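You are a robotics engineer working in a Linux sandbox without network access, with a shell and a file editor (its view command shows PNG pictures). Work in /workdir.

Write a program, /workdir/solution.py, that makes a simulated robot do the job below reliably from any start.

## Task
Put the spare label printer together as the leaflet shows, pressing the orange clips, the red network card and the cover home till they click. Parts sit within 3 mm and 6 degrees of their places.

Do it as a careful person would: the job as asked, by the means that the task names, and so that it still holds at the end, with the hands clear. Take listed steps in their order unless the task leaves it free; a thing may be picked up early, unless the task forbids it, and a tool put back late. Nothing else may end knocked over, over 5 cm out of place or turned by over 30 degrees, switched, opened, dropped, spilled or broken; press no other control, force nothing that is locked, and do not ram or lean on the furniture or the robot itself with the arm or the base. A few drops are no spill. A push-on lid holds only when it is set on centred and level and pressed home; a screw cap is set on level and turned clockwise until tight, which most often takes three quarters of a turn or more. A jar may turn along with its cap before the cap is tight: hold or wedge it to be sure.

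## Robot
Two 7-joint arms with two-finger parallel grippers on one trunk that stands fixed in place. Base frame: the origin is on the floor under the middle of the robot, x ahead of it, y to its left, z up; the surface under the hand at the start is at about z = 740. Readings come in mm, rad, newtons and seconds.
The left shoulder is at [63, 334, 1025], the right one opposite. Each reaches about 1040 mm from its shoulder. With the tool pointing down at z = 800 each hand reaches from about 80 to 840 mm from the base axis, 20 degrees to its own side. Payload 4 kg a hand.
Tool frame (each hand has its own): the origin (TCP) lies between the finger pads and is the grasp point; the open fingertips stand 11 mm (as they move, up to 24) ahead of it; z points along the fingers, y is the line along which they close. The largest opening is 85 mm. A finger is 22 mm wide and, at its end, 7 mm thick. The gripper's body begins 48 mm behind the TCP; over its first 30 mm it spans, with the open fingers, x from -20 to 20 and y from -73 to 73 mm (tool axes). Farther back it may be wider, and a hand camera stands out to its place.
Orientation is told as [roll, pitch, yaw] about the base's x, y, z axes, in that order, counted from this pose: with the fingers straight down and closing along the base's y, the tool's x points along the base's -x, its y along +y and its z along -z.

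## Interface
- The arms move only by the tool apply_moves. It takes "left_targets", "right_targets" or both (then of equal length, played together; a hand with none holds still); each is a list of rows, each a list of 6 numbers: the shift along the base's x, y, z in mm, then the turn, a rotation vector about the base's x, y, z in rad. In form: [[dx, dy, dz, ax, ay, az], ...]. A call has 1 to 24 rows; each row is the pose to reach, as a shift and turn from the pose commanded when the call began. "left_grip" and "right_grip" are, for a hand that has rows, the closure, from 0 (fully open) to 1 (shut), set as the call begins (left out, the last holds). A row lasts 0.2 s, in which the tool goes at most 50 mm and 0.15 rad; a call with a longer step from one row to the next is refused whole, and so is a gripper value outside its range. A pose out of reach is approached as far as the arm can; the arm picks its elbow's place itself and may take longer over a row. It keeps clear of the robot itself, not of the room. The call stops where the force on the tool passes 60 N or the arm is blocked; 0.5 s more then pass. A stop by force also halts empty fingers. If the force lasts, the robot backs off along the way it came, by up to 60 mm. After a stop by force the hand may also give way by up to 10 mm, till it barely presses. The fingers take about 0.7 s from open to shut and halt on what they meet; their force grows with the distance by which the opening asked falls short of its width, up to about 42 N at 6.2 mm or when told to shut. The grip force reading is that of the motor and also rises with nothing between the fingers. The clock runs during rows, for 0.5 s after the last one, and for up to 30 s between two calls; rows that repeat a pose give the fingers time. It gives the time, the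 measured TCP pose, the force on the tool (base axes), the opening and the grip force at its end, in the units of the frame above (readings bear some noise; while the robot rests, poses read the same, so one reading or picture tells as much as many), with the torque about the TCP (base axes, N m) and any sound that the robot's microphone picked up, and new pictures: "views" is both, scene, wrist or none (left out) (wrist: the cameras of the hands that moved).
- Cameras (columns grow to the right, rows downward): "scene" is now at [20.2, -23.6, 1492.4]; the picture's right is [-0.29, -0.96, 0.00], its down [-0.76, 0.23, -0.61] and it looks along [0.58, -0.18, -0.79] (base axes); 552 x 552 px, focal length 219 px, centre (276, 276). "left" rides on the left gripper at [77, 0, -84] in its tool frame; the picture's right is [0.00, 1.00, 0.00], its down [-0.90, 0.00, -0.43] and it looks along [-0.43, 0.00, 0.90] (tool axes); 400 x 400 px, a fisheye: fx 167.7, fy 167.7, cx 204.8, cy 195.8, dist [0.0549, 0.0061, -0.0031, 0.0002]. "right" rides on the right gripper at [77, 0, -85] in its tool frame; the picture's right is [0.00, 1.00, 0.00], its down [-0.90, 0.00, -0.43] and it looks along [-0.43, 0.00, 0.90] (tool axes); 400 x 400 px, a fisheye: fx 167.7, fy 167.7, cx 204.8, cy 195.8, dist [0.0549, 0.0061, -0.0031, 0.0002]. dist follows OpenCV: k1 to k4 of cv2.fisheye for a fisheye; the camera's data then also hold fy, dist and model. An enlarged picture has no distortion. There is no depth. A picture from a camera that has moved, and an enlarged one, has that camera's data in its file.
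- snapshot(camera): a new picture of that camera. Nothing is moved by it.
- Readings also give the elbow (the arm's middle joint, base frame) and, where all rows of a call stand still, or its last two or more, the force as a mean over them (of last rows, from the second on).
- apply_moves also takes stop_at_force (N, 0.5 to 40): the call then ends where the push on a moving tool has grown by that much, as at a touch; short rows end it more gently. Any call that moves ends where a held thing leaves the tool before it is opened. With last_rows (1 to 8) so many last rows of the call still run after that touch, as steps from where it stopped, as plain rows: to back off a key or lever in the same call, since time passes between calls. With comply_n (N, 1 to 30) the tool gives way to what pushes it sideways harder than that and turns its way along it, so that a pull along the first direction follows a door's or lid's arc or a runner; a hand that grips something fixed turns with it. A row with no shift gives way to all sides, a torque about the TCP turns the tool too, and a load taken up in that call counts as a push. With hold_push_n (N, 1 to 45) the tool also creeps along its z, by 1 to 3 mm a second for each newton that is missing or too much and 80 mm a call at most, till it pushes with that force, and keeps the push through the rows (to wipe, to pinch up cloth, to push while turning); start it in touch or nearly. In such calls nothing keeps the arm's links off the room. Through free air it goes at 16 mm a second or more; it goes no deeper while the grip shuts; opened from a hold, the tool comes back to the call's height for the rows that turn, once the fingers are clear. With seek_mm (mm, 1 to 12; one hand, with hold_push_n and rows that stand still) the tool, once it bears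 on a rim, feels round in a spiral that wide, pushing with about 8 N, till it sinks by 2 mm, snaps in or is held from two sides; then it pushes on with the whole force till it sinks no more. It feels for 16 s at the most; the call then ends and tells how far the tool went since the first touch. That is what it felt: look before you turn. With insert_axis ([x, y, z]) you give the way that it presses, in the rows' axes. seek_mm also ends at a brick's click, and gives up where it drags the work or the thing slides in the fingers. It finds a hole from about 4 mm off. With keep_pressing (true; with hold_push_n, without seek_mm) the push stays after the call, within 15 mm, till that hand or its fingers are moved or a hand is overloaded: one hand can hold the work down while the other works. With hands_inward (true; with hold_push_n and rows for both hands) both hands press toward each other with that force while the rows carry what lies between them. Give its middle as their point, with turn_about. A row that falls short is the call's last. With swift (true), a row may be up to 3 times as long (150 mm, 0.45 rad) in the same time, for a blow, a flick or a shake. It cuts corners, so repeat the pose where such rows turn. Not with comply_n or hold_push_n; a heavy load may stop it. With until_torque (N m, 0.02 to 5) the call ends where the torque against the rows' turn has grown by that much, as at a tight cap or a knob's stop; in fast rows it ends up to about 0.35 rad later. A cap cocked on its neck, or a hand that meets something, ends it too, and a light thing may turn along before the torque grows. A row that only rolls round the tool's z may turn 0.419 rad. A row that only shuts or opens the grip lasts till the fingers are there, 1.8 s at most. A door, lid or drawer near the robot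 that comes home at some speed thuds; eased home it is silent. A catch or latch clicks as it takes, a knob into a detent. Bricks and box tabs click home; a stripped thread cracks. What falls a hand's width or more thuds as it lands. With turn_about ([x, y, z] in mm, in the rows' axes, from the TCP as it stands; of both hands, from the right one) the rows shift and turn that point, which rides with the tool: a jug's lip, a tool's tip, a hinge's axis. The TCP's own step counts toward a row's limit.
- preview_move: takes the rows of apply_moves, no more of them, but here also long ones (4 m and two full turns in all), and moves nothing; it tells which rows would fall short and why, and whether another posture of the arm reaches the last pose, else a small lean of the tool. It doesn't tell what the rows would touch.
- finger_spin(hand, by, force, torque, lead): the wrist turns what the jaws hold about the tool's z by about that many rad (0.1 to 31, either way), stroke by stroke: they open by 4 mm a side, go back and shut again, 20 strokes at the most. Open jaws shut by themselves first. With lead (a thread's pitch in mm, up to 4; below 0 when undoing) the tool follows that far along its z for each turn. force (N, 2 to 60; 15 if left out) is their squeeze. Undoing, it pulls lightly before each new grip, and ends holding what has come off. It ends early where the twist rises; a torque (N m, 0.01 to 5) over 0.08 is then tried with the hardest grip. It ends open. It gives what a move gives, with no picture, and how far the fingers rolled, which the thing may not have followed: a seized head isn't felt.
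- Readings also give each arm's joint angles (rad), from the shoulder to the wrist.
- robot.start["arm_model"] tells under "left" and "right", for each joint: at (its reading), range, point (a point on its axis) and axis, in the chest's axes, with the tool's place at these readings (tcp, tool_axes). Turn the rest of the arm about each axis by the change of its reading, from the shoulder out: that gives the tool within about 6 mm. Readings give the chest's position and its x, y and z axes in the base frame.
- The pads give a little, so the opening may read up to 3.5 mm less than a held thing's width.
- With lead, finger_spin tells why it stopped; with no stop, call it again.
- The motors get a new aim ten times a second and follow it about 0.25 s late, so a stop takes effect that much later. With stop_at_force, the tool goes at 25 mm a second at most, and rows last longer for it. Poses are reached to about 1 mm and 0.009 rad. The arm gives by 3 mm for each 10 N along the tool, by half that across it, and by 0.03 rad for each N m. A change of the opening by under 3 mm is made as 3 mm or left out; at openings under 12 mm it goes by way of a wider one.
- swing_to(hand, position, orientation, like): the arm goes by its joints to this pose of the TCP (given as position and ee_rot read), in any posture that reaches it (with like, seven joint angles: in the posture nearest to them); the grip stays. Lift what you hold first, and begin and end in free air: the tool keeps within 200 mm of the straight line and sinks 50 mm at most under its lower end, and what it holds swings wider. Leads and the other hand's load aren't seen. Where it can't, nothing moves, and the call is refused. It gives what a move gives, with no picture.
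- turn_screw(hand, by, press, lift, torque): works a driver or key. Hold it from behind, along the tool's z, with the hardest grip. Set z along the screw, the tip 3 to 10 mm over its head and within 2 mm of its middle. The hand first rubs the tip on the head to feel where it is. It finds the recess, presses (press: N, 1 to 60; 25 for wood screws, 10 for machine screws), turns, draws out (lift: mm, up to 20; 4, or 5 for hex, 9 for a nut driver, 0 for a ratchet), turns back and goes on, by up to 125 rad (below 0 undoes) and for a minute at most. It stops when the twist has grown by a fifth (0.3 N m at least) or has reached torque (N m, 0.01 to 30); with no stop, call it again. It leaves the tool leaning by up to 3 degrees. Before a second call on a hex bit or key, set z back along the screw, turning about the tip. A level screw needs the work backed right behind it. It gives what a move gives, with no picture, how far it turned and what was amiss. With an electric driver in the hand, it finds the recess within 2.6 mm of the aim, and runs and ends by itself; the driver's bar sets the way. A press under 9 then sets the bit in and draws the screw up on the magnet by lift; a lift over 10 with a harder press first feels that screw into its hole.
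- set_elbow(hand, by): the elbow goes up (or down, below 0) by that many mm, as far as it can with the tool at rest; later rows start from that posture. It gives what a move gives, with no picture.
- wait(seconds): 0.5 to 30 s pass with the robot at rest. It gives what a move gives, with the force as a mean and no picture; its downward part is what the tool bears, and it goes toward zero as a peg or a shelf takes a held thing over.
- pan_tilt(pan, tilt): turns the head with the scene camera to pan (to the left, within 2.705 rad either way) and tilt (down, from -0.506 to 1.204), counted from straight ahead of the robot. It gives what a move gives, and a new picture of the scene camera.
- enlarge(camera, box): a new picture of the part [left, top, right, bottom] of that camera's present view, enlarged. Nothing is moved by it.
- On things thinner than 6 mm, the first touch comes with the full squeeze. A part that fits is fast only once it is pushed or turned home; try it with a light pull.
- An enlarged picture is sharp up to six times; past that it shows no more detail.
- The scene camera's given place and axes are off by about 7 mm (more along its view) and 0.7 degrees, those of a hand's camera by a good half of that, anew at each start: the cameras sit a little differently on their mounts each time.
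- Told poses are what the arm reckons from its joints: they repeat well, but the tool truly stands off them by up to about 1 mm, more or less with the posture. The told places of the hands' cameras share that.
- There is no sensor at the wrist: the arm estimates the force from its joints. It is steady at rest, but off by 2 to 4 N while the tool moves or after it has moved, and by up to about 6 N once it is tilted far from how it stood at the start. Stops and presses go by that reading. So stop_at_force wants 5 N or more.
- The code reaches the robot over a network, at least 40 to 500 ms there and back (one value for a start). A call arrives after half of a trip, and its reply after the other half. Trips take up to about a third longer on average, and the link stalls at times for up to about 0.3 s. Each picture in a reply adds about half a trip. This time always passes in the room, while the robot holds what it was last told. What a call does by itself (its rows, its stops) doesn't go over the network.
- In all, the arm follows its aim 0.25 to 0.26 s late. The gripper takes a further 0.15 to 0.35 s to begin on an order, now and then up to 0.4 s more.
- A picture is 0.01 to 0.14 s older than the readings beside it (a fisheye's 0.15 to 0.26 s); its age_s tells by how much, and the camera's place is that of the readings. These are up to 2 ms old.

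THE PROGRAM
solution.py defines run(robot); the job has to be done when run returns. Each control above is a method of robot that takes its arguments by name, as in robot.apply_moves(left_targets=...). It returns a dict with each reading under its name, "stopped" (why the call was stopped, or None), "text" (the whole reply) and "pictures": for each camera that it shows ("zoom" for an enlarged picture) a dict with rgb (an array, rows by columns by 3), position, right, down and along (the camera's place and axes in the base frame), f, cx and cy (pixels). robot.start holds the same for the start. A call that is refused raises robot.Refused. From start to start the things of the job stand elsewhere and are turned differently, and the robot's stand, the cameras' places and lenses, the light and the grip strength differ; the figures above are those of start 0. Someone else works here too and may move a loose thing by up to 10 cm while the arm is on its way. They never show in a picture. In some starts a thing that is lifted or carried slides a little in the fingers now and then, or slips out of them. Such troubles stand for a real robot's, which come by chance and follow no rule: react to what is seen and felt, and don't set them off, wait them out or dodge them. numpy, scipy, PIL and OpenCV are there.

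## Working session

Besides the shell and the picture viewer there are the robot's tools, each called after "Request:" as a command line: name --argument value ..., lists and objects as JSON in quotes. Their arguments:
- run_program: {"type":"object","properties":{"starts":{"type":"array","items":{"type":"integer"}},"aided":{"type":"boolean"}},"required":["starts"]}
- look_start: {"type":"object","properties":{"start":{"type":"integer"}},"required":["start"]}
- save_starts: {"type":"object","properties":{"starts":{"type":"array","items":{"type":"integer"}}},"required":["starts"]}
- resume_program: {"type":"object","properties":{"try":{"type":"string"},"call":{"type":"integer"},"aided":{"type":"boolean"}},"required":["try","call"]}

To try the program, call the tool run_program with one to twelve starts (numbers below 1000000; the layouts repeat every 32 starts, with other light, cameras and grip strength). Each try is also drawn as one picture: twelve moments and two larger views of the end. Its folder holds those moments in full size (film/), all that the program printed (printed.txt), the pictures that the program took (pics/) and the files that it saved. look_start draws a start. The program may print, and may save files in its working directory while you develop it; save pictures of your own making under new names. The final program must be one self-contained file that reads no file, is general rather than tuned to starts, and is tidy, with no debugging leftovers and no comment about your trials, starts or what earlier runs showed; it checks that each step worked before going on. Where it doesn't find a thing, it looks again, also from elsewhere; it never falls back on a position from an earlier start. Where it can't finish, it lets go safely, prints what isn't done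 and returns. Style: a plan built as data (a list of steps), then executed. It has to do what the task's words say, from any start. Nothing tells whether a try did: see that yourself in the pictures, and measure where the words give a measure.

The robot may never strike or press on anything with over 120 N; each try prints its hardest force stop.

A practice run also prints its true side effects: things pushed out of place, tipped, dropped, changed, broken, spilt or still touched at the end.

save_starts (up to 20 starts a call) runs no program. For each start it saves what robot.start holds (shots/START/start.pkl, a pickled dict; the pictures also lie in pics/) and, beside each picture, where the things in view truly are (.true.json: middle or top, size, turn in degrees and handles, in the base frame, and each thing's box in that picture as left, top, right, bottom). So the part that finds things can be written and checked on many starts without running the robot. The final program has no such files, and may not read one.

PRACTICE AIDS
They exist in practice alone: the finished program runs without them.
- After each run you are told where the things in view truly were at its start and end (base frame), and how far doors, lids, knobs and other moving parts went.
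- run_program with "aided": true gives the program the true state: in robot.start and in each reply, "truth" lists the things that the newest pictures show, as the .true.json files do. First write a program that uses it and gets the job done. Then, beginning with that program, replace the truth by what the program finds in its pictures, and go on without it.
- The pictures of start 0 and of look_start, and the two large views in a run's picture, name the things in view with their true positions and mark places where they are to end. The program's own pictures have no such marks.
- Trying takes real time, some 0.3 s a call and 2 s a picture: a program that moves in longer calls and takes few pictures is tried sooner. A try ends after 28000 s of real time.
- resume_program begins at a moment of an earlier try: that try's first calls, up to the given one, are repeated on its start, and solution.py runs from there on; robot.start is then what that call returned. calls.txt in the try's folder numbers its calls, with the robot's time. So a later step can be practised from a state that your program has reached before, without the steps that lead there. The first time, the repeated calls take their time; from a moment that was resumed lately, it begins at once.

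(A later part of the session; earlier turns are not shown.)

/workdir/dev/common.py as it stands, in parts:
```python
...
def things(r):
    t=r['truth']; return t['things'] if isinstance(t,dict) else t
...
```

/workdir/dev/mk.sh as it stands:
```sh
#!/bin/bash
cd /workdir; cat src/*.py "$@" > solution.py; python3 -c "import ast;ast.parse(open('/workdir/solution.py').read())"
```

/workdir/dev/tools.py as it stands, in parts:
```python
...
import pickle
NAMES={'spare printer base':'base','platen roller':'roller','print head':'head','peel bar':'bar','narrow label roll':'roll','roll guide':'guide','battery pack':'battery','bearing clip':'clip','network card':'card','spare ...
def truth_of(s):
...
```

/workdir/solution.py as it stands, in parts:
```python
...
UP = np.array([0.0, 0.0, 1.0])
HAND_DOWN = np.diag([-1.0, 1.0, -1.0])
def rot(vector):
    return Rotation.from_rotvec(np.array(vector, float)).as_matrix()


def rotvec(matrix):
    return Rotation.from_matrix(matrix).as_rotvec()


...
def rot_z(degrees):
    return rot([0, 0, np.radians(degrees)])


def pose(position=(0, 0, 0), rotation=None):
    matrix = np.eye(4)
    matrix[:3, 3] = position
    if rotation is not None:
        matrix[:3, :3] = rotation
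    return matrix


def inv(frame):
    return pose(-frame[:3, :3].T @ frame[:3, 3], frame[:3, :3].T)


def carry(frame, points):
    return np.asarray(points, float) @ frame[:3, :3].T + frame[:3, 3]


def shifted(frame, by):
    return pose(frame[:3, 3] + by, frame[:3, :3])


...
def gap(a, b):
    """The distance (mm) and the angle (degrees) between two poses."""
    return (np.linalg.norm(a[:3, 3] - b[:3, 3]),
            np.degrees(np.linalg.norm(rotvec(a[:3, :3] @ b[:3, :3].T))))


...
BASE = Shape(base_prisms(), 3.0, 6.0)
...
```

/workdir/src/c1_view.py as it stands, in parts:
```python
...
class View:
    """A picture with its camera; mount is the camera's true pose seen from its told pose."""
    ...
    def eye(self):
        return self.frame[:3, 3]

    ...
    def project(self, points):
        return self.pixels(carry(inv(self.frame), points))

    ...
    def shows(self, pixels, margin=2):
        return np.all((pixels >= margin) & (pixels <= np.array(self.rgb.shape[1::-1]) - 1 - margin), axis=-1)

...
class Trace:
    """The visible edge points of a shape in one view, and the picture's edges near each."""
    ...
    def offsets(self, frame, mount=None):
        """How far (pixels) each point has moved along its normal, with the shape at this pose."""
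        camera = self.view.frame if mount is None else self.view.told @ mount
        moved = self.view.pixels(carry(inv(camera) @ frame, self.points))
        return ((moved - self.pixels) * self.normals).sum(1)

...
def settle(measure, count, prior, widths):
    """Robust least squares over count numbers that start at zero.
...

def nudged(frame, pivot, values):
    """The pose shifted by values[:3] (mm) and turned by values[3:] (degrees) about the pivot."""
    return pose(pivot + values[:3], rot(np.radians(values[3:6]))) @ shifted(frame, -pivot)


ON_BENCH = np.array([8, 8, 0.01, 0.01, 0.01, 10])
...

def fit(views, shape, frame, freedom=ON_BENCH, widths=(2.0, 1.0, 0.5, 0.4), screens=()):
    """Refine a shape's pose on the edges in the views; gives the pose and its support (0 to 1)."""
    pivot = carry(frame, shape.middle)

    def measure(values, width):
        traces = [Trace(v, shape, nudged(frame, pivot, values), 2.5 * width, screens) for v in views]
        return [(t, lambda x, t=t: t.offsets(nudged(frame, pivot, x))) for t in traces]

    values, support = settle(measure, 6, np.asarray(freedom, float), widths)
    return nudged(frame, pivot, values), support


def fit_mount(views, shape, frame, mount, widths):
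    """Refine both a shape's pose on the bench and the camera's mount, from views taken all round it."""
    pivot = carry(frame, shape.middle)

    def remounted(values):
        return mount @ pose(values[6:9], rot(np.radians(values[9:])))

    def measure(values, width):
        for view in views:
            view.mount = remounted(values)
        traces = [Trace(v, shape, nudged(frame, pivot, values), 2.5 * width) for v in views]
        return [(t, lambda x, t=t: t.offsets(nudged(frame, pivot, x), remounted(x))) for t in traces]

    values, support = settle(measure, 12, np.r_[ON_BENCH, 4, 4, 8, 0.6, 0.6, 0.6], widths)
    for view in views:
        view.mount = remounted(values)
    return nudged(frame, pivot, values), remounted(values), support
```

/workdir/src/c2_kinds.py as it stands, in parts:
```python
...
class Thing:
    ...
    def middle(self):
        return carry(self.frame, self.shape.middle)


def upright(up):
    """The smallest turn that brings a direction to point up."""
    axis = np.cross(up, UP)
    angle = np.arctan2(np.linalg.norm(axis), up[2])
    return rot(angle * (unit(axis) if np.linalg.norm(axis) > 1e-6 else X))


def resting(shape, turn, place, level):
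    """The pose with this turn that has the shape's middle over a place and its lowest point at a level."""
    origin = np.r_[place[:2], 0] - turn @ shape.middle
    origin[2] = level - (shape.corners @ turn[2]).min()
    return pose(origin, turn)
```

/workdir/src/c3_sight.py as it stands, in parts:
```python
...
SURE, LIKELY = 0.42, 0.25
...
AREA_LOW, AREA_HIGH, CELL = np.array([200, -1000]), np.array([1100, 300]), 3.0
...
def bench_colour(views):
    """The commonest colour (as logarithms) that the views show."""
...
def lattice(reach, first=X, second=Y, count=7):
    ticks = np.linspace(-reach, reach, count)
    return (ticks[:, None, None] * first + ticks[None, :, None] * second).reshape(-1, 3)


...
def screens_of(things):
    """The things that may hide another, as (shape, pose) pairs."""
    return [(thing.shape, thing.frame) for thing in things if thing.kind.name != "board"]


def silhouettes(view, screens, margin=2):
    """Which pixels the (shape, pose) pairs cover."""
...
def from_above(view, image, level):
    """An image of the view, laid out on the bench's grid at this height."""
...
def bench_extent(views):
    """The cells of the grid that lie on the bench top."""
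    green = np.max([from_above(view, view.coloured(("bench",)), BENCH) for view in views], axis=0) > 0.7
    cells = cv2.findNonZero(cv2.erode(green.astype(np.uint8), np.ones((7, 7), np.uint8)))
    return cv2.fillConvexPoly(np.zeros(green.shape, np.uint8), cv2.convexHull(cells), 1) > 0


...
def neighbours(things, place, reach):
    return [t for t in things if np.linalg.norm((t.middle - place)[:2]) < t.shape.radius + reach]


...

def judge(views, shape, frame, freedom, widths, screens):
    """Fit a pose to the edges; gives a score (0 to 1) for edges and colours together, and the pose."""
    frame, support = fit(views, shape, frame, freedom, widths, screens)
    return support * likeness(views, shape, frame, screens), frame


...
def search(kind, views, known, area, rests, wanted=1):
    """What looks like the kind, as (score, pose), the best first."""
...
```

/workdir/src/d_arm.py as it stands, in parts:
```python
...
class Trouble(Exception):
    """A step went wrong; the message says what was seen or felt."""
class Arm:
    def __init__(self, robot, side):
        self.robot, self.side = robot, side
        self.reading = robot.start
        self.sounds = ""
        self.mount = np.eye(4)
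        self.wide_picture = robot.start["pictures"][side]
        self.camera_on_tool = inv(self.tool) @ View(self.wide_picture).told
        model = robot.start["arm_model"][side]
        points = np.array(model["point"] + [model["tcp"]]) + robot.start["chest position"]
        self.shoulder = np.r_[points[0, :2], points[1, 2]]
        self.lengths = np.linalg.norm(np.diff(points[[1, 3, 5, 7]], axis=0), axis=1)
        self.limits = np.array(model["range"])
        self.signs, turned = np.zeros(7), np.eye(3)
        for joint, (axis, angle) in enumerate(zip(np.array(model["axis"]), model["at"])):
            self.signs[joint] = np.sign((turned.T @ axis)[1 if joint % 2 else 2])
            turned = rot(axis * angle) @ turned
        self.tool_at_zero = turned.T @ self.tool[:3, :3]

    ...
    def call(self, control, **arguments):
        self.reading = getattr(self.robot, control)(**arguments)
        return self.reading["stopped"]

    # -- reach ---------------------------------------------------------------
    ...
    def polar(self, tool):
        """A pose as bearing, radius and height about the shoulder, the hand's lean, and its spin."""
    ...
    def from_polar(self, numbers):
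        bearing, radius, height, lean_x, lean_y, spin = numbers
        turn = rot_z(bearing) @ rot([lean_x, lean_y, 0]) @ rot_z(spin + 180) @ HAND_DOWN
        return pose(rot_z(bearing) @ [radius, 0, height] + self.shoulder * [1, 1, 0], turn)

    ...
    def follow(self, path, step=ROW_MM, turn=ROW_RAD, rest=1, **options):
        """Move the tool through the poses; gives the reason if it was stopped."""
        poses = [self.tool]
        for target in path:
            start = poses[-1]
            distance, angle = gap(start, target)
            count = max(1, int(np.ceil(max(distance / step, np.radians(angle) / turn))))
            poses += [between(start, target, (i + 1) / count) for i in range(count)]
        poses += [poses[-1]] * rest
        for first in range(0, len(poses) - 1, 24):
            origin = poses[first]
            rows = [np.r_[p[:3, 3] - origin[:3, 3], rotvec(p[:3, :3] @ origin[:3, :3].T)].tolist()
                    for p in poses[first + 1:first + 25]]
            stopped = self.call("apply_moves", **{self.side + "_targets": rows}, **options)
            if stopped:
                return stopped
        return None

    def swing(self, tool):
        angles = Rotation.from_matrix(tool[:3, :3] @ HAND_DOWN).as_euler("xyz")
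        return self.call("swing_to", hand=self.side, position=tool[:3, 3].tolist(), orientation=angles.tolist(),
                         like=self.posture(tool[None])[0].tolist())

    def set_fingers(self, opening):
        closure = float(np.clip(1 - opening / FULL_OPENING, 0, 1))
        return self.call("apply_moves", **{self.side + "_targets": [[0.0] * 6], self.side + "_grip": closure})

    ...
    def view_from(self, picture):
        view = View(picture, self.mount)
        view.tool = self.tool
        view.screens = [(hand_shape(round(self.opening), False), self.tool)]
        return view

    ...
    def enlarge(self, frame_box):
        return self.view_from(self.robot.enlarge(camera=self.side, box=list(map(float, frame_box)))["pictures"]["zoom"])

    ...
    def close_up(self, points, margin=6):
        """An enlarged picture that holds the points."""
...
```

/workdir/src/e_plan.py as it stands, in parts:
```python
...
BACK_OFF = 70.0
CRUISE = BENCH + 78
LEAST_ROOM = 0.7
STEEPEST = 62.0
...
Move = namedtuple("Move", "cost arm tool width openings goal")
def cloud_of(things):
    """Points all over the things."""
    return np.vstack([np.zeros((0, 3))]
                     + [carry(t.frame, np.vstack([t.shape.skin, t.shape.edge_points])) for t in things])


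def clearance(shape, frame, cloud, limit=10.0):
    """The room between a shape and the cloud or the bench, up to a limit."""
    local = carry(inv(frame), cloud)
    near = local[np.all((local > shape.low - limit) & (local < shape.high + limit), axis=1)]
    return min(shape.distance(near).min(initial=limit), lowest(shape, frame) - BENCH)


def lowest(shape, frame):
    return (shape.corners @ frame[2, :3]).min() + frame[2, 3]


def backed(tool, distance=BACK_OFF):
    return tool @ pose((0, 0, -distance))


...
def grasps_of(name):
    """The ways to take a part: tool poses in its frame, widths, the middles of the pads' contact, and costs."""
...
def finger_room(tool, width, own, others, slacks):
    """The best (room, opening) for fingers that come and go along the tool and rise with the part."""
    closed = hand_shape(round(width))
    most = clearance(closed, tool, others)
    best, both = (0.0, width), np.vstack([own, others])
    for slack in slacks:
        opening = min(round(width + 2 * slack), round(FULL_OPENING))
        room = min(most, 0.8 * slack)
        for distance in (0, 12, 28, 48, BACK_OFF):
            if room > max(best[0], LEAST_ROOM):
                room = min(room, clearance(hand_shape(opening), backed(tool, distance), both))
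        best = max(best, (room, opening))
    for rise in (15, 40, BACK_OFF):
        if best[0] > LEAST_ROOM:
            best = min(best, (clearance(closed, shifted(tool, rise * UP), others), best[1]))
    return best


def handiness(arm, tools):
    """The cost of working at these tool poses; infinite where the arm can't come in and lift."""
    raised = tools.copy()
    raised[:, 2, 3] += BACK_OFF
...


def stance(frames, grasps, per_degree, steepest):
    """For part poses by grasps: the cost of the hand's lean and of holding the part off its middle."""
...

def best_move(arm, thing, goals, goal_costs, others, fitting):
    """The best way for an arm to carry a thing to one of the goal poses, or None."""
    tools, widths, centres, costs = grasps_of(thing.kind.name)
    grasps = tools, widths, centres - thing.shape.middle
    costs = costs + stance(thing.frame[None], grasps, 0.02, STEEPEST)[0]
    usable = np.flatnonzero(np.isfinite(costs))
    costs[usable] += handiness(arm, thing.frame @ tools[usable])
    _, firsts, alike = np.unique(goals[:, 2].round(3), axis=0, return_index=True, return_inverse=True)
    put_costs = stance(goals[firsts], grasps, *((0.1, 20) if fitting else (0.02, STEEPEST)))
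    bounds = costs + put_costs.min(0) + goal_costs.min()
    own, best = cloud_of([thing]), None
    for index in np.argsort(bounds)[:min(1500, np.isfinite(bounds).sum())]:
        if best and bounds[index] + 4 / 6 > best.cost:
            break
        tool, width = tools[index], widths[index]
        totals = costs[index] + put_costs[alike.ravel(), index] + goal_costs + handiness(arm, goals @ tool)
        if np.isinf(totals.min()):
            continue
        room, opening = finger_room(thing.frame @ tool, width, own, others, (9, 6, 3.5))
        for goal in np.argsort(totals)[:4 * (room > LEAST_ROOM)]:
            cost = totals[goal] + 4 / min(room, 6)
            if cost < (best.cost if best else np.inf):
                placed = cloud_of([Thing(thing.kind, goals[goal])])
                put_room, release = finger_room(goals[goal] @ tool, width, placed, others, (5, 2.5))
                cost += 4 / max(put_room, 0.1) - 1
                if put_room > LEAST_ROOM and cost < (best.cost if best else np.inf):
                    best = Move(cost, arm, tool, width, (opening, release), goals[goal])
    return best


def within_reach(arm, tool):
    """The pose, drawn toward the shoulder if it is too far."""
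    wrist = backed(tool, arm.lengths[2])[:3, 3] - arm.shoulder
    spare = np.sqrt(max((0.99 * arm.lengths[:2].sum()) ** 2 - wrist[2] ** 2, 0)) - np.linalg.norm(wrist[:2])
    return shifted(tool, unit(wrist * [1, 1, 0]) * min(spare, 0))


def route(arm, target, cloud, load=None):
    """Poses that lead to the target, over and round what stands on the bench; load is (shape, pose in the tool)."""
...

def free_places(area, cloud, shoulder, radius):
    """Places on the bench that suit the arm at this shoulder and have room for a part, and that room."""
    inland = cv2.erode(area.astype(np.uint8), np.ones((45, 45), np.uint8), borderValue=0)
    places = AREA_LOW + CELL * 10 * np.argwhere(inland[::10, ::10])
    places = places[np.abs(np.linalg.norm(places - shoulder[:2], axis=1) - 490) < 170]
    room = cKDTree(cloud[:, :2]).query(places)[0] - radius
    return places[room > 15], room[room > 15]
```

```bash
cd /workdir; export OMP_NUM_THREADS=1 OPENBLAS_NUM_THREADS=1; python3 - <<'E'
p='src/e_plan.py'; s=open(p).read()
a=s.index('def best_move'); b=s.index('def within_reach')
s=s[:a]+'''def best_move(arm, thing, goals, goal_costs, others, fitting):
    """The best way for an arm to carry a thing to one of the goal poses, or None."""
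    tools, widths, centres, costs = grasps_of(thing.kind.name)
    grasps = tools, widths, centres - thing.shape.middle
    costs = costs + stance(thing.frame[None], grasps, 0.02, STEEPEST)[0]
    usable = np.flatnonzero(np.isfinite(costs))
    costs[usable] += handiness(arm, thing.frame @ tools[usable])
    _, firsts, alike = np.unique(goals[:, 2].round(3), axis=0, return_index=True, return_inverse=True)
    put_costs = stance(goals[firsts], grasps, *((0.1, 20) if fitting else (0.02, STEEPEST)))
    bounds = costs + np.min([row + goal_costs[alike.ravel() == i].min() for i, row in enumerate(put_costs)], axis=0)
    points, best = cloud_of([Thing(thing.kind, np.eye(4))]), Move(np.inf, *[None] * 5)
    for index in np.argsort(bounds)[:2500]:
        if bounds[index] + 1 >= best.cost:
            break
        tool, width, taking = tools[index], widths[index], None
        totals = costs[index] + put_costs[alike.ravel(), index] + goal_costs + handiness(arm, goals @ tool)
        for choice in np.argsort(totals)[:3]:
            cost, goal = totals[choice], goals[choice]
            if cost + 1 >= best.cost:
                break
            room, release = finger_room(goal @ tool, width, carry(goal, points), others, (5, 2.5))
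            cost += 2 / room if room > LEAST_ROOM else np.inf
            if cost + 0.5 < best.cost:
                taking = taking or finger_room(thing.frame @ tool, width, carry(thing.frame, points), others, (9, 6, 3.5))
                cost += 3 / taking[0] if taking[0] > LEAST_ROOM else np.inf
                if cost < best.cost:
                    best = Move(cost, arm, tool, width, (taking[1], release), goal)
    return best if best.arm else None


'''+s[b:]
s=s.replace('''    most = clearance(closed, tool, others)
    best, both = (0.0, width), np.vstack([own, others])
''','''    most = min(clearance(closed, tool, others), 6)
    if most <= LEAST_ROOM:
        return most, width
    best, both = (0.0, width), np.vstack([own, others])
''')
s=s.replace('''    local = carry(inv(frame), cloud)
    near = local[np.all((local > shape.low - limit) & (local < shape.high + limit), axis=1)]
    return min(shape.distance(near).min(initial=limit), lowest(shape, frame) - BENCH)
''','''    corners = carry(frame, shape.corners)
    near = cloud
    for axis in (2, 0, 1):
        near = near[np.abs(near[:, axis] - corners[:, axis].min() - np.ptp(corners[:, axis]) / 2)
                    < np.ptp(corners[:, axis]) / 2 + limit]
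    near = carry(inv(frame), near)
    near = near[np.all((near > shape.low - limit) & (near < shape.high + limit), axis=1)]
    return min(shape.distance(near).min(initial=limit), corners[:, 2].min() - BENCH)
''')
a=s.index('def free_places')
s=s[:a]+'''def resting_goals(thing, area, cloud, shoulder):
    """Free resting poses for a thing that suit the arm at this shoulder, and their costs; upright is best."""
    inland = cv2.erode(area.astype(np.uint8), np.ones((45, 45), np.uint8), borderValue=0)
    places = AREA_LOW + CELL * 10 * np.argwhere(inland[::10, ::10])
    room = cKDTree(cloud[:, :2]).query(places)[0] - thing.shape.radius
    places, room = places[room > 15], room[room > 15]
    costs = (np.linalg.norm(places - thing.middle[:2], axis=1) / 500 + 40 / np.minimum(room, 90)
             + (np.linalg.norm(places - shoulder[:2], axis=1) / 120 - 4) ** 2)
    ups = {tuple(sign * np.array(up)): 0 for up in thing.kind.rests for sign in (1, -1) if sign > 0 or up[2] == 0}
    level = max(ups, key=lambda up: thing.frame[2, :3] @ up)
    ups = {up: 5 * (1 - up[2]) for up in ups if up[2] > 0.9 or up == level or max(np.abs(up[:2])) > 0.99}
    goals = [(resting(thing.shape, rot_z(yaw) @ upright(np.array(up)), places[i], BENCH), costs[i] + extra)
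             for up, extra in ups.items() for i in np.argsort(costs)[:20] for yaw in range(0, 360, 30)]
    if not goals:
        raise Trouble("the bench has no free place")
    return tuple(map(np.array, zip(*goals)))


'''
open(p,'w').write(s)

p='src/c1_view.py'; s=open(p).read()
s=s.replace('''def nudged(frame, pivot, values):
    """The pose shifted by values[:3] (mm) and turned by values[3:] (degrees) about the pivot."""
    return pose(pivot + values[:3], rot(np.radians(values[3:6]))) @ shifted(frame, -pivot)
''','''def nudged(frame, pivot, values, axes=np.eye(3)):
    """The pose shifted by values[:3] (mm) and turned by values[3:] (degrees) about the pivot."""
    return pose(pivot + axes @ values[:3], rot(axes @ np.radians(values[3:6]))) @ shifted(frame, -pivot)
''')
a=s.index('def fit(views'); b=s.index('def fit_mount')
s=s[:a]+'''def fit(views, shape, frame, freedom=ON_BENCH, widths=(2.0, 1.0, 0.5, 0.4), screens=(), axes=np.eye(3), pivot=None):
    """Refine a shape's pose on the edges in the views; gives the pose and its support (0 to 1).

    freedom holds how far it may be expected to shift along and turn about the axes, at the pivot.
    """
    placed = functools.partial(nudged, frame, carry(frame, shape.middle) if pivot is None else pivot, axes=axes)

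    def measure(values, width):
        traces = [Trace(v, shape, placed(values), 2.5 * width, screens) for v in views]
        return [(t, lambda x, t=t: t.offsets(placed(x))) for t in traces]

    values, support = settle(measure, 6, np.asarray(freedom, float), widths)
    return placed(values), support


'''+s[b:]
open(p,'w').write(s)

p='src/c3_sight.py'; s=open(p).read()
s=s.replace('''def judge(views, shape, frame, freedom, widths, screens):
    """Fit a pose to the edges; gives a score (0 to 1) for edges and colours together, and the pose."""
    frame, support = fit(views, shape, frame, freedom, widths, screens)
''','''def judge(views, shape, frame, freedom, widths, screens, **how):
    """Fit a pose to the edges; gives a score (0 to 1) for edges and colours together, and the pose."""
    frame, support = fit(views, shape, frame, freedom, widths, screens, **how)
''')
s=s.rstrip('\n')+'''


def clutter_in(views, known, area):
    """Points that no view shows to be free, where some view shows what is none of the known things."""
    points = []
    layers = []
    for view in views:
        bare = view.coloured(("bench",)) > 0.5
        strange = ~bare & ~silhouettes(view, view.screens + [(t.shape, t.frame) for t in known], 6)
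        layers.append(np.dstack([bare, strange]).astype(np.float32))
    for height in range(3, 40, 6):
        bare, strange = np.max([from_above(v, layer, BENCH + height) for v, layer in zip(views, layers)], 0).T > 0.7
        taken = cv2.morphologyEx((strange & ~bare & area.T).astype(np.uint8), cv2.MORPH_OPEN, np.ones((3, 3)))
        cells = np.argwhere(taken.T)
        points.append(np.c_[AREA_LOW + CELL * cells, np.full(len(cells), BENCH + height)])
    return np.vstack(points)


'''
open(p,'w').write(s)

p='src/d_arm.py'; s=open(p).read()
s=s.replace('''        self.wide_picture = robot.start["pictures"][side]
''','''        self.wide_picture = robot.start["pictures"][side]
        self.bench = bench_colour([View(self.wide_picture)])
        self.load = None
''')
s=s.replace('''        view.tool = self.tool
''','''        view.tool, view.bench = self.tool, self.bench
''')
s=s.replace('''        self.reading = getattr(self.robot, control)(**arguments)
''','''        self.reading = getattr(self.robot, control)(**arguments)
        self.sounds += str(self.reading.get("sound", ""))
''')
open(p,'w').write(s)
E
cat > src/f_cell.py <<'E'
# ---------------------------------------------------------------------------
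# The work cell: what stands where, and the handling of it
# ---------------------------------------------------------------------------
# Poses about the right shoulder (see Arm.polar), and the parts of the picture that are enlarged at each
SURVEY = ([(bearing, 315, 1035, 0, 0, 0) for bearing in (-45, -10, 25, 60)]
          + [(bearing, 495, 1035, 0, 0, 0) for bearing in (51, 28, 5, -18, -41)]
          + [(bearing, 595, 1020, 0, -0.42, 0) for bearing in (-32, -8, 14, 29, 44)])
TILES = ((80, 75, 220, 215), (190, 75, 330, 215))
PARKED = {"left": (10, 380, 1050, 0, 0, 0), "right": (-35, 380, 1050, 0, 0, 0)}
TOUCH = 7.0
FINE = (1.0, 0.5, 0.4, 0.4)

# place: the part's pose in the printer; sink: how far it goes in between close walls
Step = namedtuple("Step", "label kind place sink clicks")
Load = namedtuple("Load", "thing place")


class Cell:
    def __init__(self, robot, plan):
        self.robot, self.plan = robot, plan
        self.right, self.left = Arm(robot, "right"), Arm(robot, "left")
        self.things, self.clutter, self.area = [], np.zeros((0, 3)), None
        self.base = None

    # -- the picture of the world ----------------------------------------------
    def cloud(self, without=None):
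        return np.vstack([self.clutter, cloud_of([t for t in self.things if t is not without])])

    def screens(self, thing):
        return screens_of([t for t in neighbours(self.things, thing.middle, thing.shape.radius + 70) if t is not thing])

    def move_base(self, frame):
        change = frame @ inv(self.base.frame)
        for thing in self.things:
            if thing.seated or thing is self.base:
                thing.frame = change @ thing.frame

    def survey(self):
        """Look over the whole bench and find the printer and all that is not yet in it."""
        arm, views = self.right, []
        for numbers in SURVEY:
            self.travel(arm, arm.from_polar(numbers))
            views += [arm.enlarge(tile) for tile in TILES]
        arm.bench = bench_colour(views)
        for view in views:
            view.bench = arm.bench
        self.area = bench_extent(views)
        self.things = [t for t in self.things if t.seated]
        leaflet = [Thing(KINDS["leaflet"], frame) for _, frame in search(KINDS["leaflet"], views, [], self.area, [Z])[:1]]
        found = search(KINDS["base"], views, leaflet, self.area, [Z])
        if not found:
            raise Trouble("the printer's base is not in view")
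        self.base = self.base or Thing(KINDS["base"], found[0][1])
        self.things += [self.base]
        self.move_base(found[0][1])
        views += self.circle_base(views)
        for kind in KINDS.values():
            if kind.name != "base":
                self.find(kind, views)
        self.clutter = clutter_in(views, self.things, self.area)

    def circle_base(self, others):
        """Look at the base from four sides, which fixes its pose and how the camera sits on the hand."""
        arm, views = self.right, []
        for spin in (-135, -45, 45, 135):
            numbers = arm.polar(pose(self.base.frame[:3, 3] + 160 * UP, HAND_DOWN))
            self.travel(arm, within_reach(arm, arm.from_polar(np.r_[numbers[:5], spin]) @ pose(-20 * X)))
            views.append(arm.close_up(carry(self.base.frame, BASE.corners), 0))
        far = [v for v in others if v.shows(v.project(carry(self.base.frame, BASE.skin[::20]))).mean() > 0.6]
        frame, arm.mount, support = fit_mount(views + far, BASE, self.base.frame, arm.mount,
                                              (6, 4, 3, 2, 1.5, 1, 0.7, 0.5, 0.4), self.screens(self.base))
        for view in others:
            view.mount = arm.mount
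        if support < 0.3:
            raise Trouble("the printer's base does not fit its pictures")
        self.move_base(frame)
        return views

    def find(self, kind, views):
        wanted = (max(1, sum(step.kind == kind.name for step in self.plan))
                  - sum(thing.kind is kind for thing in self.things))
        found = search(kind, views, self.things, self.area, kind.rests[:1], wanted) if wanted else []
        if sum(score > SURE for score, _ in found) < wanted and len(kind.rests) > 1:
            found = search(kind, views, self.things, self.area, kind.rests, wanted)
        self.things += [Thing(kind, frame) for score, frame in found[:wanted] if score > LIKELY]

    def sight(self, arm, thing):
        """Fix a resting thing's pose from where the hand is now."""
        view = arm.close_up(carry(thing.frame, thing.shape.corners), 12)
        score, frame = max((judge([view], thing.shape, thing.frame, ON_BENCH, widths, self.screens(thing))
                            for widths in ((2.0, *FINE), (5.0, 3.0, 2.0, *FINE))), key=lambda item: item[0])
        note("sight", thing, score, frame, view)
        if score < LIKELY:
            raise Trouble(f"the {thing.kind.name} is not where it was")
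        thing.frame = frame

    def sight_base(self, arm, near):
        """Fix the base's pose by its edges round a point."""
        view = arm.close_up(near + lattice(55, count=2), 0)
        frame, support = fit([view], BASE, self.base.frame, (1.5, 1.5, 0.3, 0.05, 0.05, 0.5), (2.0, *FINE),
                             self.screens(self.base), pivot=near)
        note("base", self.base, support, frame, view)
        if support < 0.3:
            raise Trouble("the printer is not where it was")
        self.move_base(frame)

    def sight_load(self, arm):
        """Fix how the held thing lies in the fingers."""
        thing, tool = arm.load.thing, arm.tool
        thing.frame = tool @ arm.load.place
        view = arm.close_up(carry(thing.frame, thing.shape.corners), 10)
        fits = [judge([view], thing.shape, thing.frame, freedom, widths, (), axes=tool[:3, :3], pivot=tool[:3, 3])
                for freedom, widths in (((1, 0.5, 0.15, 0.3, 1.5, 0.5), FINE), ((5, 0.5, 5, 0.5, 10, 0.5), (5, 3, 2, *FINE)))]
        score, frame = fits[1] if fits[1][0] > 1.2 * fits[0][0] else fits[0]
        note("load %.2f %.2f" % (fits[0][0], fits[1][0]), thing, score, frame, view, tool)
        if score < 0.2:
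            raise Trouble(f"the {thing.kind.name} is not seen in the fingers")
        thing.frame, arm.load = frame, Load(thing, inv(tool) @ frame)

    # -- moves -------------------------------------------------------------------
    def travel(self, arm, target):
        held = arm.load and arm.load.thing
        stopped = arm.follow(route(arm, target, self.cloud(held), held and (held.shape, arm.load.place)))
        if stopped or gap(arm.tool, target)[0] > 6:
            raise Trouble(f"the {arm.side} hand did not get there ({stopped})")

    def creep(self, arm, target, step=3.0):
        """A short straight move that ends at a touch; tells whether it did."""
        return arm.follow([target], step, 0.03, stop_at_force=TOUCH) is not None

    def align(self, arm, target):
        for _ in range(3):
            distance, angle = gap(arm.tool, target)
            if distance > 0.15 or angle > 0.15:
                arm.follow([target], 4, 0.03, 2)

    def pick(self, thing, move):
        arm = move.arm
        self.travel(arm, backed(thing.frame @ move.tool))
        arm.set_fingers(move.openings[0])
        self.sight(arm, thing)
        grasp = thing.frame @ move.tool
        arm.follow([backed(grasp)])
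        if self.creep(arm, backed(grasp, 25), 5):
            raise Trouble(f"the fingers met something on the way to the {thing.kind.name}")
        self.sight(arm, thing)
        grasp = thing.frame @ move.tool
        self.align(arm, backed(grasp, 25))
        if self.creep(arm, grasp) and gap(arm.tool, grasp)[0] > 2:
            raise Trouble(f"the fingers met something on the way to the {thing.kind.name}")
        place = inv(arm.tool) @ thing.frame
        arm.set_fingers(0)
        if abs(arm.opening - move.width + 1) > 3:
            raise Trouble(f"the fingers shut to {arm.opening:.0f} mm on the {thing.kind.name}")
        arm.load = Load(thing, pose(-place[1, 3] * Y + inv(move.tool)[1, 3] * Y) @ place)
        thing.seated = False
        arm.follow([shifted(arm.tool, 12 * UP)], 4, rest=0)
        arm.follow([shifted(arm.tool, 40 * UP)], 15)
        self.sight_load(arm)

    def let_go(self, arm, opening):
        arm.load.thing.frame = arm.tool @ arm.load.place
        arm.load = None
        arm.set_fingers(opening)
        arm.follow([backed(arm.tool, 25)], 4, rest=0)
        arm.follow([backed(arm.tool, BACK_OFF - 25)], 20)

    def set_down(self, arm, goal, opening):
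        thing = arm.load.thing
        self.travel(arm, shifted(goal, 40 * UP) @ inv(arm.load.place))
        self.sight_load(arm)
        arm.follow([shifted(goal, 12 * UP) @ inv(arm.load.place)], 8)
        self.creep(arm, shifted(goal, -3 * UP) @ inv(arm.load.place), 1.0)
        note("down", thing, 0, arm.tool @ arm.load.place, None, goal)
        self.let_go(arm, opening)
        thing.frame = goal

    def insert(self, arm, step, move):
        thing, place = arm.load.thing, inv(self.base.frame) @ move.goal

        def above(height):
            return shifted(self.base.frame @ place, height * UP) @ inv(arm.load.place)

        def aim(height):
            self.sight_load(arm)
            self.sight_base(arm, carry(self.base.frame, place[:3, 3]))
            self.align(arm, above(height))

        high = max(CRUISE + 8 - lowest(thing.shape, move.goal), step.sink + 20)
        self.travel(arm, above(high))
        aim(high)
        if self.creep(arm, above(step.sink + 5), 5):
            raise Trouble(f"the {thing.kind.name} met something above its place")
        aim(step.sink + 5)
        self.creep(arm, above(-3), 1.5)
        note("in", thing, 0, arm.tool @ arm.load.place, None, self.base.frame @ place)
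        if step.clicks:
            arm.sounds = ""
            arm.call("apply_moves", **{arm.side + "_targets": [[0.0] * 6] * 10}, hold_push_n=30, insert_axis=[0, 0, -1])
            print(arm.reading["text"])
            note("pressed", thing, 0, arm.tool @ arm.load.place, None, self.base.frame @ place)
        self.let_go(arm, move.openings[1])
        thing.frame, thing.seated = self.base.frame @ place, True
        self.sight_base(arm, thing.frame[:3, 3])
        view = arm.close_up(carry(thing.frame, thing.shape.corners), 10)
        score, frame = judge([view], thing.shape, thing.frame, (0.7, 0.7, 3, 3, 3, 2), (2.0, *FINE), self.screens(thing))
        note("check", thing, score, frame, view, thing.frame)

    def choose(self, step):
        """The best next move for a step: straight into the printer, or else to a handier place."""
        loose = [t for t in self.things if t.kind.name == step.kind and not t.seated]
        if not loose:
            raise Trouble(f"no {step.kind} is in view")
        for thing in loose:
            goals = np.array([self.base.frame @ step.place @ pose(rotation=turn) for turn in thing.kind.turns])
            move = best_move(self.right, thing, goals, np.zeros(len(goals)), self.cloud(thing), True)
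            if move:
                return thing, move, True
        for arm, thing in itertools.product((self.right, self.left), loose):
            cloud = self.cloud(thing)
            move = best_move(arm, thing, *resting_goals(thing, self.area, cloud, self.right.shoulder), cloud, False)
            if move:
                return thing, move, False
        raise Trouble(f"the {step.kind} can't be taken where it lies")

    def perform(self, step):
        for _ in range(5):
            thing, move, fitting = self.choose(step)
            print(step.label, "direct" if fitting else "via", move.arm.side, round(move.cost, 1), move.width, move.openings)
            self.pick(thing, move)
            if fitting:
                self.insert(move.arm, step, move)
                return
            self.set_down(move.arm, move.goal, move.openings[1])


PLAN = [Step("platen roller", "roller", pose((0, -54.1, 31.5)), 16, False),
        Step("left clip", "clip", pose((-46, -54.1, 37.8)), 6.5, True),
        Step("right clip", "clip", pose((46, -54.1, 37.8)), 6.5, True),
        Step("print head", "head", pose((0, -37.07, 40)), 15, False),
        Step("peel bar", "bar", pose((0, -92, 12)), 30, False),
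        Step("label roll", "roll", pose((0, 50, 51.7)), 10, False),
        Step("left guide", "guide", pose((-36.5, 50, 12), rot_z(180)), 8.2, False),
        Step("right guide", "guide", pose((36.5, 50, 12)), 8.2, False),
        Step("network card", "card", pose((-62, 50, 12)), 17.2, True),
        Step("battery", "battery", pose((62, 50, 12)), 23.2, False),
        Step("cover", "cover", pose((0, 12.5, 43)), 7.4, True)]


def run(robot):
    cell = Cell(robot, PLAN)
    cell.left.swing(cell.left.from_polar(PARKED["left"]))
    cell.right.swing(cell.right.from_polar(SURVEY[0]))
    cell.survey()
    print([t.kind.name for t in cell.things], len(cell.clutter))
    for step in PLAN:
        cell.perform(step)
E
python3 - <<'E'
p='/workdir/src/c1_view.py'; s=open(p).read()
s=s.replace("def fit_mount(views, shape, frame, mount, widths):","def fit_mount(views, shape, frame, mount, widths, screens=()):").replace("traces = [Trace(v, shape, nudged(frame, pivot, values), 2.5 * width) for v in views]","traces = [Trace(v, shape, nudged(frame, pivot, values), 2.5 * width, screens) for v in views]")
open(p,'w').write(s)
E
cat > dev/note.py <<'E'


import json as _json, pickle as _pickle
from PIL import Image as _Image
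_count = [0]
_calls = [0]
def note(what, thing, score, frame, view, axes=None):
    ref = thing.frame if axes is None or what.startswith('load') else axes
    R = (ref if axes is None else axes)[:3, :3]
    d = R.T @ (carry(frame, thing.shape.middle) - carry(ref, thing.shape.middle))
    if thing.kind.name == 'roll' or what in ('down',): d = carry(frame, thing.shape.middle) - carry(ref, thing.shape.middle)
    a = np.degrees(R.T @ rotvec(frame[:3, :3] @ ref[:3, :3].T))
    _count[0] += 1
    print(f"  {_count[0]:3d} {what} {thing.kind.name} {score:.2f} d {np.round(d, 1).tolist()} a {np.round(a, 1).tolist()}")
    if view is not None:
        name = f"n{_count[0]:03d}"
        _Image.fromarray(view.rgb).save(name + '.png')
        d = dict(position=view.told[:3,3].tolist(), right=view.told[:3,0].tolist(), down=view.told[:3,1].tolist(), along=view.told[:3,2].tolist(), f=view.focal, cx=view.centre[0]+.5, cy=view.centre[1]+.5, tool=view.tool.tolist(), mount=view.mount.tolist(), kind=thing.kind.name, before=thing.frame.tolist(), after=frame.tolist(), what=what, bench=view.bench.tolist(), opening=float(2*view.screens[0][0].prisms[-5].corners[:,1].min()))
        _json.dump(d, open(name + '.json', 'w'))
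E
dev/mk.sh dev/note.py; grep -c . solution.py
```

```text
1166
```

Request:
run_program --starts '[1]'

```text
start 1: the program crashed; ended at 377 s after 236 calls; force stops 0; side effects: none; picture: runs/015_start1/film.png
truly, at the start (base frame, mm): spare printer base middle [654.0, -310.0, 767.0], turned -104.0 degrees; platen roller middle [566.0, -99.0, 757.0], turned 6.0 degrees; print head middle [392.0, -341.0, 751.0], turned -39.0 degrees; peel bar middle [467.0, 26.0, 754.0], turned -89.0 degrees; narrow label roll middle [741.0, -85.0, 777.0], turned 6.0 degrees; roll guide middle [647.0, 89.0, 767.0], turned -128.0 degrees; roll guide middle [409.0, -61.0, 767.0], turned -138.0 degrees; battery pack middle [489.0, -542.0, 768.0], turned -132.0 degrees; bearing clip middle [497.0, -332.0, 748.0], turned -178.0 degrees; bearing clip middle [614.0, -454.0, 748.0], turned 16.0 degrees; network card middle [457.0, 118.0, 746.0], turned -134.0 degrees; spare printer cover middle [704.0, -659.0, 771.0], turned 96.0 degrees; thumb nut middle [515.0, 178.0, 748.0], turned 90.0 degrees; thumb nut middle [573.0, 178.0, 748.0], turned 90.0 degrees; thumb nut middle [515.0, 238.0, 748.0], turned 90.0 degrees
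truly, at the end (base frame, mm): spare printer base middle [654.0, -310.0, 767.0], turned -104.0 degrees; platen roller middle [603.0, -295.0, 772.0], turned -14.0 degrees; print head middle [618.0, -302.0, 791.0], turned -104.0 degrees; peel bar middle [565.0, -288.0, 766.0], turned 77.0 degrees; narrow label roll middle [715.0, -288.0, 795.0], turned 98.0 degrees; roll guide middle [647.0, 89.0, 767.0], turned -128.0 degrees; roll guide middle [409.0, -61.0, 767.0], turned -138.0 degrees; battery pack middle [489.0, -542.0, 768.0], turned -132.0 degrees; bearing clip middle [591.0, -342.0, 789.0], turned 77.0 degrees; bearing clip middle [613.0, -253.0, 789.0], turned 76.0 degrees; network card middle [457.0, 118.0, 746.0], turned -134.0 degrees; spare printer cover middle [704.0, -659.0, 771.0], turned 96.0 degrees; leaflet middle [919.0, -320.0, 873.0], turned -90.0 degrees; parts board middle [666.0, -92.0, 746.0], turned -84.0 degrees; thumb nut middle [515.0, 238.0, 748.0], turned 90.0 degrees; guide rail middle [640.0, 355.0, 756.0], turned 0.0 degrees
2, -0.0, -0.0] a [-0.0, -0.0, -0.1]
   32 check clip 0.86 d [-0.1, 0.1, 2.0] a [4.0, 0.1, 0.4]
print head direct right 3.1 16.0 (34, 26)
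   33 sight head 0.64 d [0.2, 0.2, -0.0] a [0.0, -0.0, 0.0]
   34 sight head 0.66 d [0.2, -0.2, -0.0] a [-0.0, -0.0, 0.0]
   35 load 0.46 0.53 head 0.46 d [-0.2, 0.5, 0.1] a [0.1, 0.8, 0.1]
   36 load 0.65 0.73 head 0.65 d [1.1, 0.4, 0.1] a [0.1, -0.0, -0.0]
   37 base base 0.72 d [0.1, -0.3, -0.3] a [0.0, -0.0, -0.0]
   38 load 0.70 0.72 head 0.70 d [-0.5, -0.1, 0.1] a [0.1, -0.2, -0.1]
   39 base base 0.71 d [-0.3, 0.2, 0.2] a [0.0, 0.0, -0.0]
   40 in head 0.00 d [0.1, 0.1, 0.7] a [-0.1, -0.5, -0.0]
   41 base base 0.72 d [0.4, 0.1, 0.0] a [0.0, 0.0, 0.0]
   42 check head 0.84 d [-0.2, 0.0, -1.3] a [0.9, 0.0, 0.1]
peel bar direct right 1.9 10.0 (28, 20)
   43 sight bar 0.59 d [0.5, 0.6, -0.0] a [0.0, -0.0, -0.1]
   44 sight bar 0.64 d [-0.4, -0.2, -0.0] a [0.0, -0.0, -0.0]
   45 load 0.76 0.77 bar 0.76 d [0.5, -0.6, 0.0] a [0.0, 0.6, 0.2]
   46 load 0.69 0.70 bar 0.69 d [0.4, 0.6, 0.0] a [-0.1, 0.3, 0.9]
   47 base base 0.86 d [0.5, 0.3, 0.0] a [0.0, -0.0, -0.4]
   48 load 0.74 0.75 bar 0.74 d [-0.2, -0.0, 0.0] a [0.1, -0.1, 0.1]
   49 base base 0.78 d [-0.6, -0.2, 0.1] a [-0.0, -0.0, 0.4]
   50 in bar 0.00 d [-0.6, 0.4, -0.2] a [0.4, -0.3, -0.1]
   51 base base 0.72 d [-0.5, -0.2, -0.0] a [-0.0, -0.0, 0.2]
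   52 check bar 0.83 d [0.3, -0.0, -0.7] a [0.1, 0.6, 0.3]
label roll direct right 2.1 52.0 (70, 62)
   53 sight roll 0.90 d [0.0, 0.4, 0.0] a [0.0, 0.0, -0.3]
   54 sight roll 0.85 d [-0.4, 0.0, 0.0] a [-0.0, -0.0, 0.0]
   55 load 0.67 0.70 roll 0.67 d [0.8, 0.2, 0.1] a [0.0, 0.5, -0.0]
Traceback (most recent call last):
  File "solution.py", line 1390, in run
    cell.perform(step)
    ~~~~~~~~~~~~^^^^^^
  File "solution.py", line 1365, in perform
    self.insert(move.arm, step, move)
    ~~~~~~~~~~~^^^^^^^^^^^^^^^^^^^^^^
  File "solution.py", line 1323, in insert
    self.travel(arm, above(high))
    ~~~~~~~~~~~^^^^^^^^^^^^^^^^^^
  File "solution.py", line 1258, in travel
    raise Trouble(f"the {arm.side} hand did not get there ({stopped})")
<run_path>.Trouble: the right hand did not get there (stopped in row 12 (right hand): the held thing left the tool; the commanded pose is now the measured one)
```

```bash
cd /workdir; head -c 7000 runs/015_start1/printed.txt; tail -12 runs/015_start1/calls.txt | cut -c1-400
```

```text
['base', 'leaflet', 'board', 'cover', 'roll', 'guide', 'guide', 'card', 'head', 'clip', 'clip', 'roller', 'battery', 'bar'] 19382
platen roller direct right 4.2 16.0 (34, 26)
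    1 sight roller 0.81 d [0.0, -0.3, -0.0] a [-0.0, -0.0, 0.1]
    2 sight roller 0.78 d [-0.1, 0.4, -0.0] a [0.0, -0.0, 0.0]
    3 load 0.71 0.72 roller 0.71 d [-0.1, -0.8, 0.0] a [0.1, -0.4, 0.0]
    4 load 0.74 0.75 roller 0.74 d [-0.4, -0.3, 0.0] a [0.0, 0.3, 0.0]
    5 base base 0.76 d [-0.2, -0.5, -0.0] a [0.0, 0.0, -0.1]
    6 load 0.70 0.70 roller 0.70 d [0.2, 0.1, 0.0] a [-0.0, -0.2, -0.0]
    7 base base 0.76 d [0.1, 0.1, 0.2] a [-0.0, -0.0, 0.0]
    8 in roller 0.00 d [0.3, 0.4, -0.6] a [0.3, -0.3, -0.1]
    9 base base 0.76 d [-0.0, 0.3, 0.1] a [-0.0, -0.0, 0.0]
   10 check roller 0.72 d [0.4, 0.2, -1.3] a [0.0, -0.9, -0.4]
left clip direct right 2.3 20.0 (38, 30)
   11 sight clip 0.82 d [0.0, -0.4, -0.0] a [-0.0, 0.0, 0.7]
   12 sight clip 0.72 d [0.1, -0.3, -0.0] a [-0.0, 0.0, -0.0]
   13 load 0.50 0.54 clip 0.50 d [0.0, 0.8, 0.0] a [-0.1, 0.3, -0.1]
   14 load 0.52 0.54 clip 0.52 d [-0.9, -0.4, 0.0] a [0.1, -0.3, -0.2]
   15 base base 0.73 d [-0.1, -0.1, -0.0] a [0.0, 0.0, 0.0]
   16 load 0.52 0.56 clip 0.52 d [0.1, 0.1, 0.0] a [-0.0, 0.4, -0.1]
   17 base base 0.73 d [0.1, 0.1, -0.0] a [-0.0, -0.0, 0.1]
   18 in clip 0.00 d [0.2, -0.5, 3.5] a [-0.4, -0.4, -0.1]
t: 195.5
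left_position: [433.3, 395.9, 1050.8]
left_ee_rot: [0.0, -0.004, -2.963]
left_wrist_force: [1.3, 4.1, -2.1]
left_mean force: [1.32, 4.01, -2.22]
left_moment: [-0.47, 0.21, 0.01]
left_opening: 85.1
left_grasp_force: 0.1
left_joint angles: [-0.168, 0.183, 0.012, 1.641, -0.002, 1.321, 0.002]
left_elbow: [135.0, 348.0, 1438.8]
right_position: [613.5, -253.1, 810.0]
right_ee_rot: [-0.005, -0.004, 2.894]
right_wrist_force: [-10.1, -1.8, 30.6]
right_mean force: [-7.51, -1.33, 24.97]
right_moment: [-0.06, 0.39, 0.1]
right_opening: 20.0
right_grasp_force: 36.5
right_joint angles: [0.049, 0.836, -0.148, 1.389, 0.129, 0.927, -0.475]
right_elbow: [372.0, -320.2, 1307.0]
right joints allow a turn about the tool's z of: [3.316, -4.189]
chest position: [-0.8, 0.2, 1024.8]
chest axes: [[1.0, 0.0, 0.0009], [0.0, 1.0, -0.0002], [-0.0009, 0.0002, 1.0]]
head pan, tilt: [-0.33, 0.911]
heard: snap
   19 pressed clip 0.00 d [-0.2, -0.2, 2.1] a [-0.6, -0.3, -0.2]
   20 base base 0.64 d [0.1, 0.1, -0.1] a [0.0, -0.0, -0.1]
   21 check clip 0.81 d [0.1, -0.2, 2.0] a [-1.1, -0.2, -0.7]
right clip direct right 2.5 20.0 (32, 30)
   22 sight clip 0.90 d [-0.2, 0.1, 0.0] a [0.0, 0.0, 0.4]
   23 sight clip 0.91 d [0.2, 0.3, -0.0] a [0.0, 0.0, -0.1]
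   24 load 0.56 0.76 clip 0.76 d [-0.0, -0.9, 2.1] a [0.2, 3.9, 0.0]
   25 load 0.55 0.56 clip 0.55 d [-1.1, 0.6, -0.0] a [-0.1, 0.0, 0.2]
   26 base base 0.70 d [-0.4, -0.1, 0.1] a [-0.0, 0.0, -0.0]
   27 load 0.53 0.53 clip 0.53 d [0.1, 0.4, 0.0] a [-0.0, 0.3, 0.0]
   28 base base 0.71 d [0.3, 0.2, -0.0] a [-0.0, -0.0, 0.1]
   29 in clip 0.00 d [-0.2, 0.1, 3.8] a [0.3, -0.2, 0.1]
t: 243.9
left_position: [433.4, 396.1, 1050.7]
left_ee_rot: [0.0, -0.004, -2.963]
left_wrist_force: [-0.4, 1.7, -1.7]
left_mean force: [-0.31, 1.92, -1.55]
left_moment: [-0.07, -0.09, -0.02]
left_opening: 85.1
left_grasp_force: 0.0
left_joint angles: [-0.168, 0.183, 0.012, 1.641, -0.002, 1.321, 0.003]
left_elbow: [135.0, 348.0, 1438.8]
right_position: [593.9, -342.8, 811.9]
right_ee_rot: [-0.002, -0.07, 2.906]
right_wrist_force: [-7.4, 0.3, 29.9]
right_mean force: [-6.51, 0.04, 25.13]
right_moment: [-0.17, 0.29, 0.35]
right_opening: 20.0
right_grasp_force: 36.9
right_joint angles: [-0.126, 0.829, -0.161, 1.405, 0.12, 0.988, -0.295]
right_elbow: [366.1, -373.9, 1310.0]
right joints allow a turn about the tool's z of: [3.491, -4.014]
chest position: [-0.6, 0.4, 1024.7]
chest axes: [[1.0, 0.0, 0.0008], [0.0, 1.0, -0.0003], [-0.0008, 0.0003, 1.0]]
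head pan, tilt: [-0.33, 0.911]
heard: snap
   30 pressed clip 0.00 d [-0.3, 0.3, 1.9] a [0.6, -0.0, 0.1]
   31 base base 0.69 d [0.2, -0.0, -0.0] a [-0.0, -0.0, -0.1]
   32 check clip 0.86 d [-0.1, 0.1, 2.0] a [4.0, 0.1, 0.4]
print head direct right 3.1 16.0 (34, 26)
   33 sight head 0.64 d [0.2, 0.2, -0.0] a [0.0, -0.0, 0.0]
   34 sight head 0.66 d [0.2, -0.2, -0.0] a [-0.0, -0.0, 0.0]
   35 load 0.46 0.53 head 0.46 d [-0.2, 0.5, 0.1] a [0.1, 0.8, 0.1]
   36 load 0.65 0.73 head 0.65 d [1.1, 0.4, 0.1] a [0.1, -0.0, -0.0]
   37 base base 0.72 d [0.1, -0.3, -0.3] a [0.0, -0.0, -0.0]
   38 load 0.70 0.72 head 0.70 d [-0.5, -0.1, 0.1] a [0.1, -0.2, -0.1]
   39 base base 0.71 d [-0.3, 0.2, 0.2] a [0.0, 0.0, -0.0]
   40 in head 0.00 d [0.1, 0.1, 0.7] a [-0.1, -0.5, -0.0]
   41 base base 0.72 d [0.4, 0.1, 0.0] a [0.0, 0.0, 0.0]
   42 check head 0.84 d [-0.2, 0.0, -1.3] a [0.9, 0.0, 0.1]
peel bar direct right 1.9 10.0 (28, 20)
   43 sight bar 0.59 d [0.5, 0.6, -0.0] a [0.0, -0.0, -0.1]
   44 sight bar 0.64 d [-0.4, -0.2, -0.0] a [0.0, -0.0, -0.0]
   45 load 0.76 0.77 bar 0.76 d [0.5, -0.6, 0.0] a [0.0, 0.6, 0.2]
   46 load 0.69 0.70 bar 0.69 d [0.4, 0.6, 0.0] a [-0.1, 0.3, 0.9]
   47 base base 0.86 d [0.5, 0.3, 0.0] a [0.0, -0.0, -0.4]
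   48 load 0.74 0.75 bar 0.74 d [-0.2, -0.0, 0.0] a [0.1, -0.1, 0.1]
   49 base base 0.78 d [-0.6, -0.2, 0.1] a [-0.0, -0.0, 0.4]
   50 in bar 0.00 d [-0.6, 0.4, -0.2] a [0.4, -0.3, -0.1]
   51 base base 0.72 d [-0.5, -0.2, -0.0] a [-0.0, -0.0, 0.2]
   52 check bar 0.83 d [0.3, -0.0, -0.7] a [0.1, 0.6, 0.3]
label roll direct right 2.1 52.0 (70, 62)
   53 sight roll 0.90 d [0.0, 0.4, 0.0] a [0.0, 0.0, -0.3]
   54 sight roll 0.85 d [-0.4, 0.0, 0.0] a [-0.0, -0.0, 0.0]
   55 load 0.67 0.70 roll 0.67 d [0.8, 0.2, 0.1] a [0.0, 0.5, -0.0]
Traceback (most recent call last):
  File "solution.py", line 1390, in run
    cell.perform(step)
    ~~~~~~~~~~~~^^^^^^
  File "solution.py", line 1365, in perform
    self.insert(move.arm, step, move)
    ~~~~~~~~~~~^^^^^^^^^^^^^^^^^^^^^^
  File "solution.py", line 1323, in insert
    self.travel(arm, above(high))
    ~~~~~~~~~~~^^^^^^^^^^^^^^^^^^
  File "solution.py", line 1258, in travel
    raise Trouble(f"the {arm.side} hand did not get there ({stopped})")
<run_path>.Trouble: the right hand did not get there (stopped in row 12 (right hand): the held thing left the tool; the commanded pose is now the measured one)
225 360.1 s apply_moves
226 362.9 s apply_moves
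227 362.9 s enlarge
228 364.3 s apply_moves
229 365.5 s apply_moves
230 366.6 s apply_moves
231 369.2 s apply_moves
232 371.0 s apply_moves
233 372.2 s apply_moves
234 373.6 s apply_moves
235 373.6 s enlarge
236 376.8 s apply_moves
```

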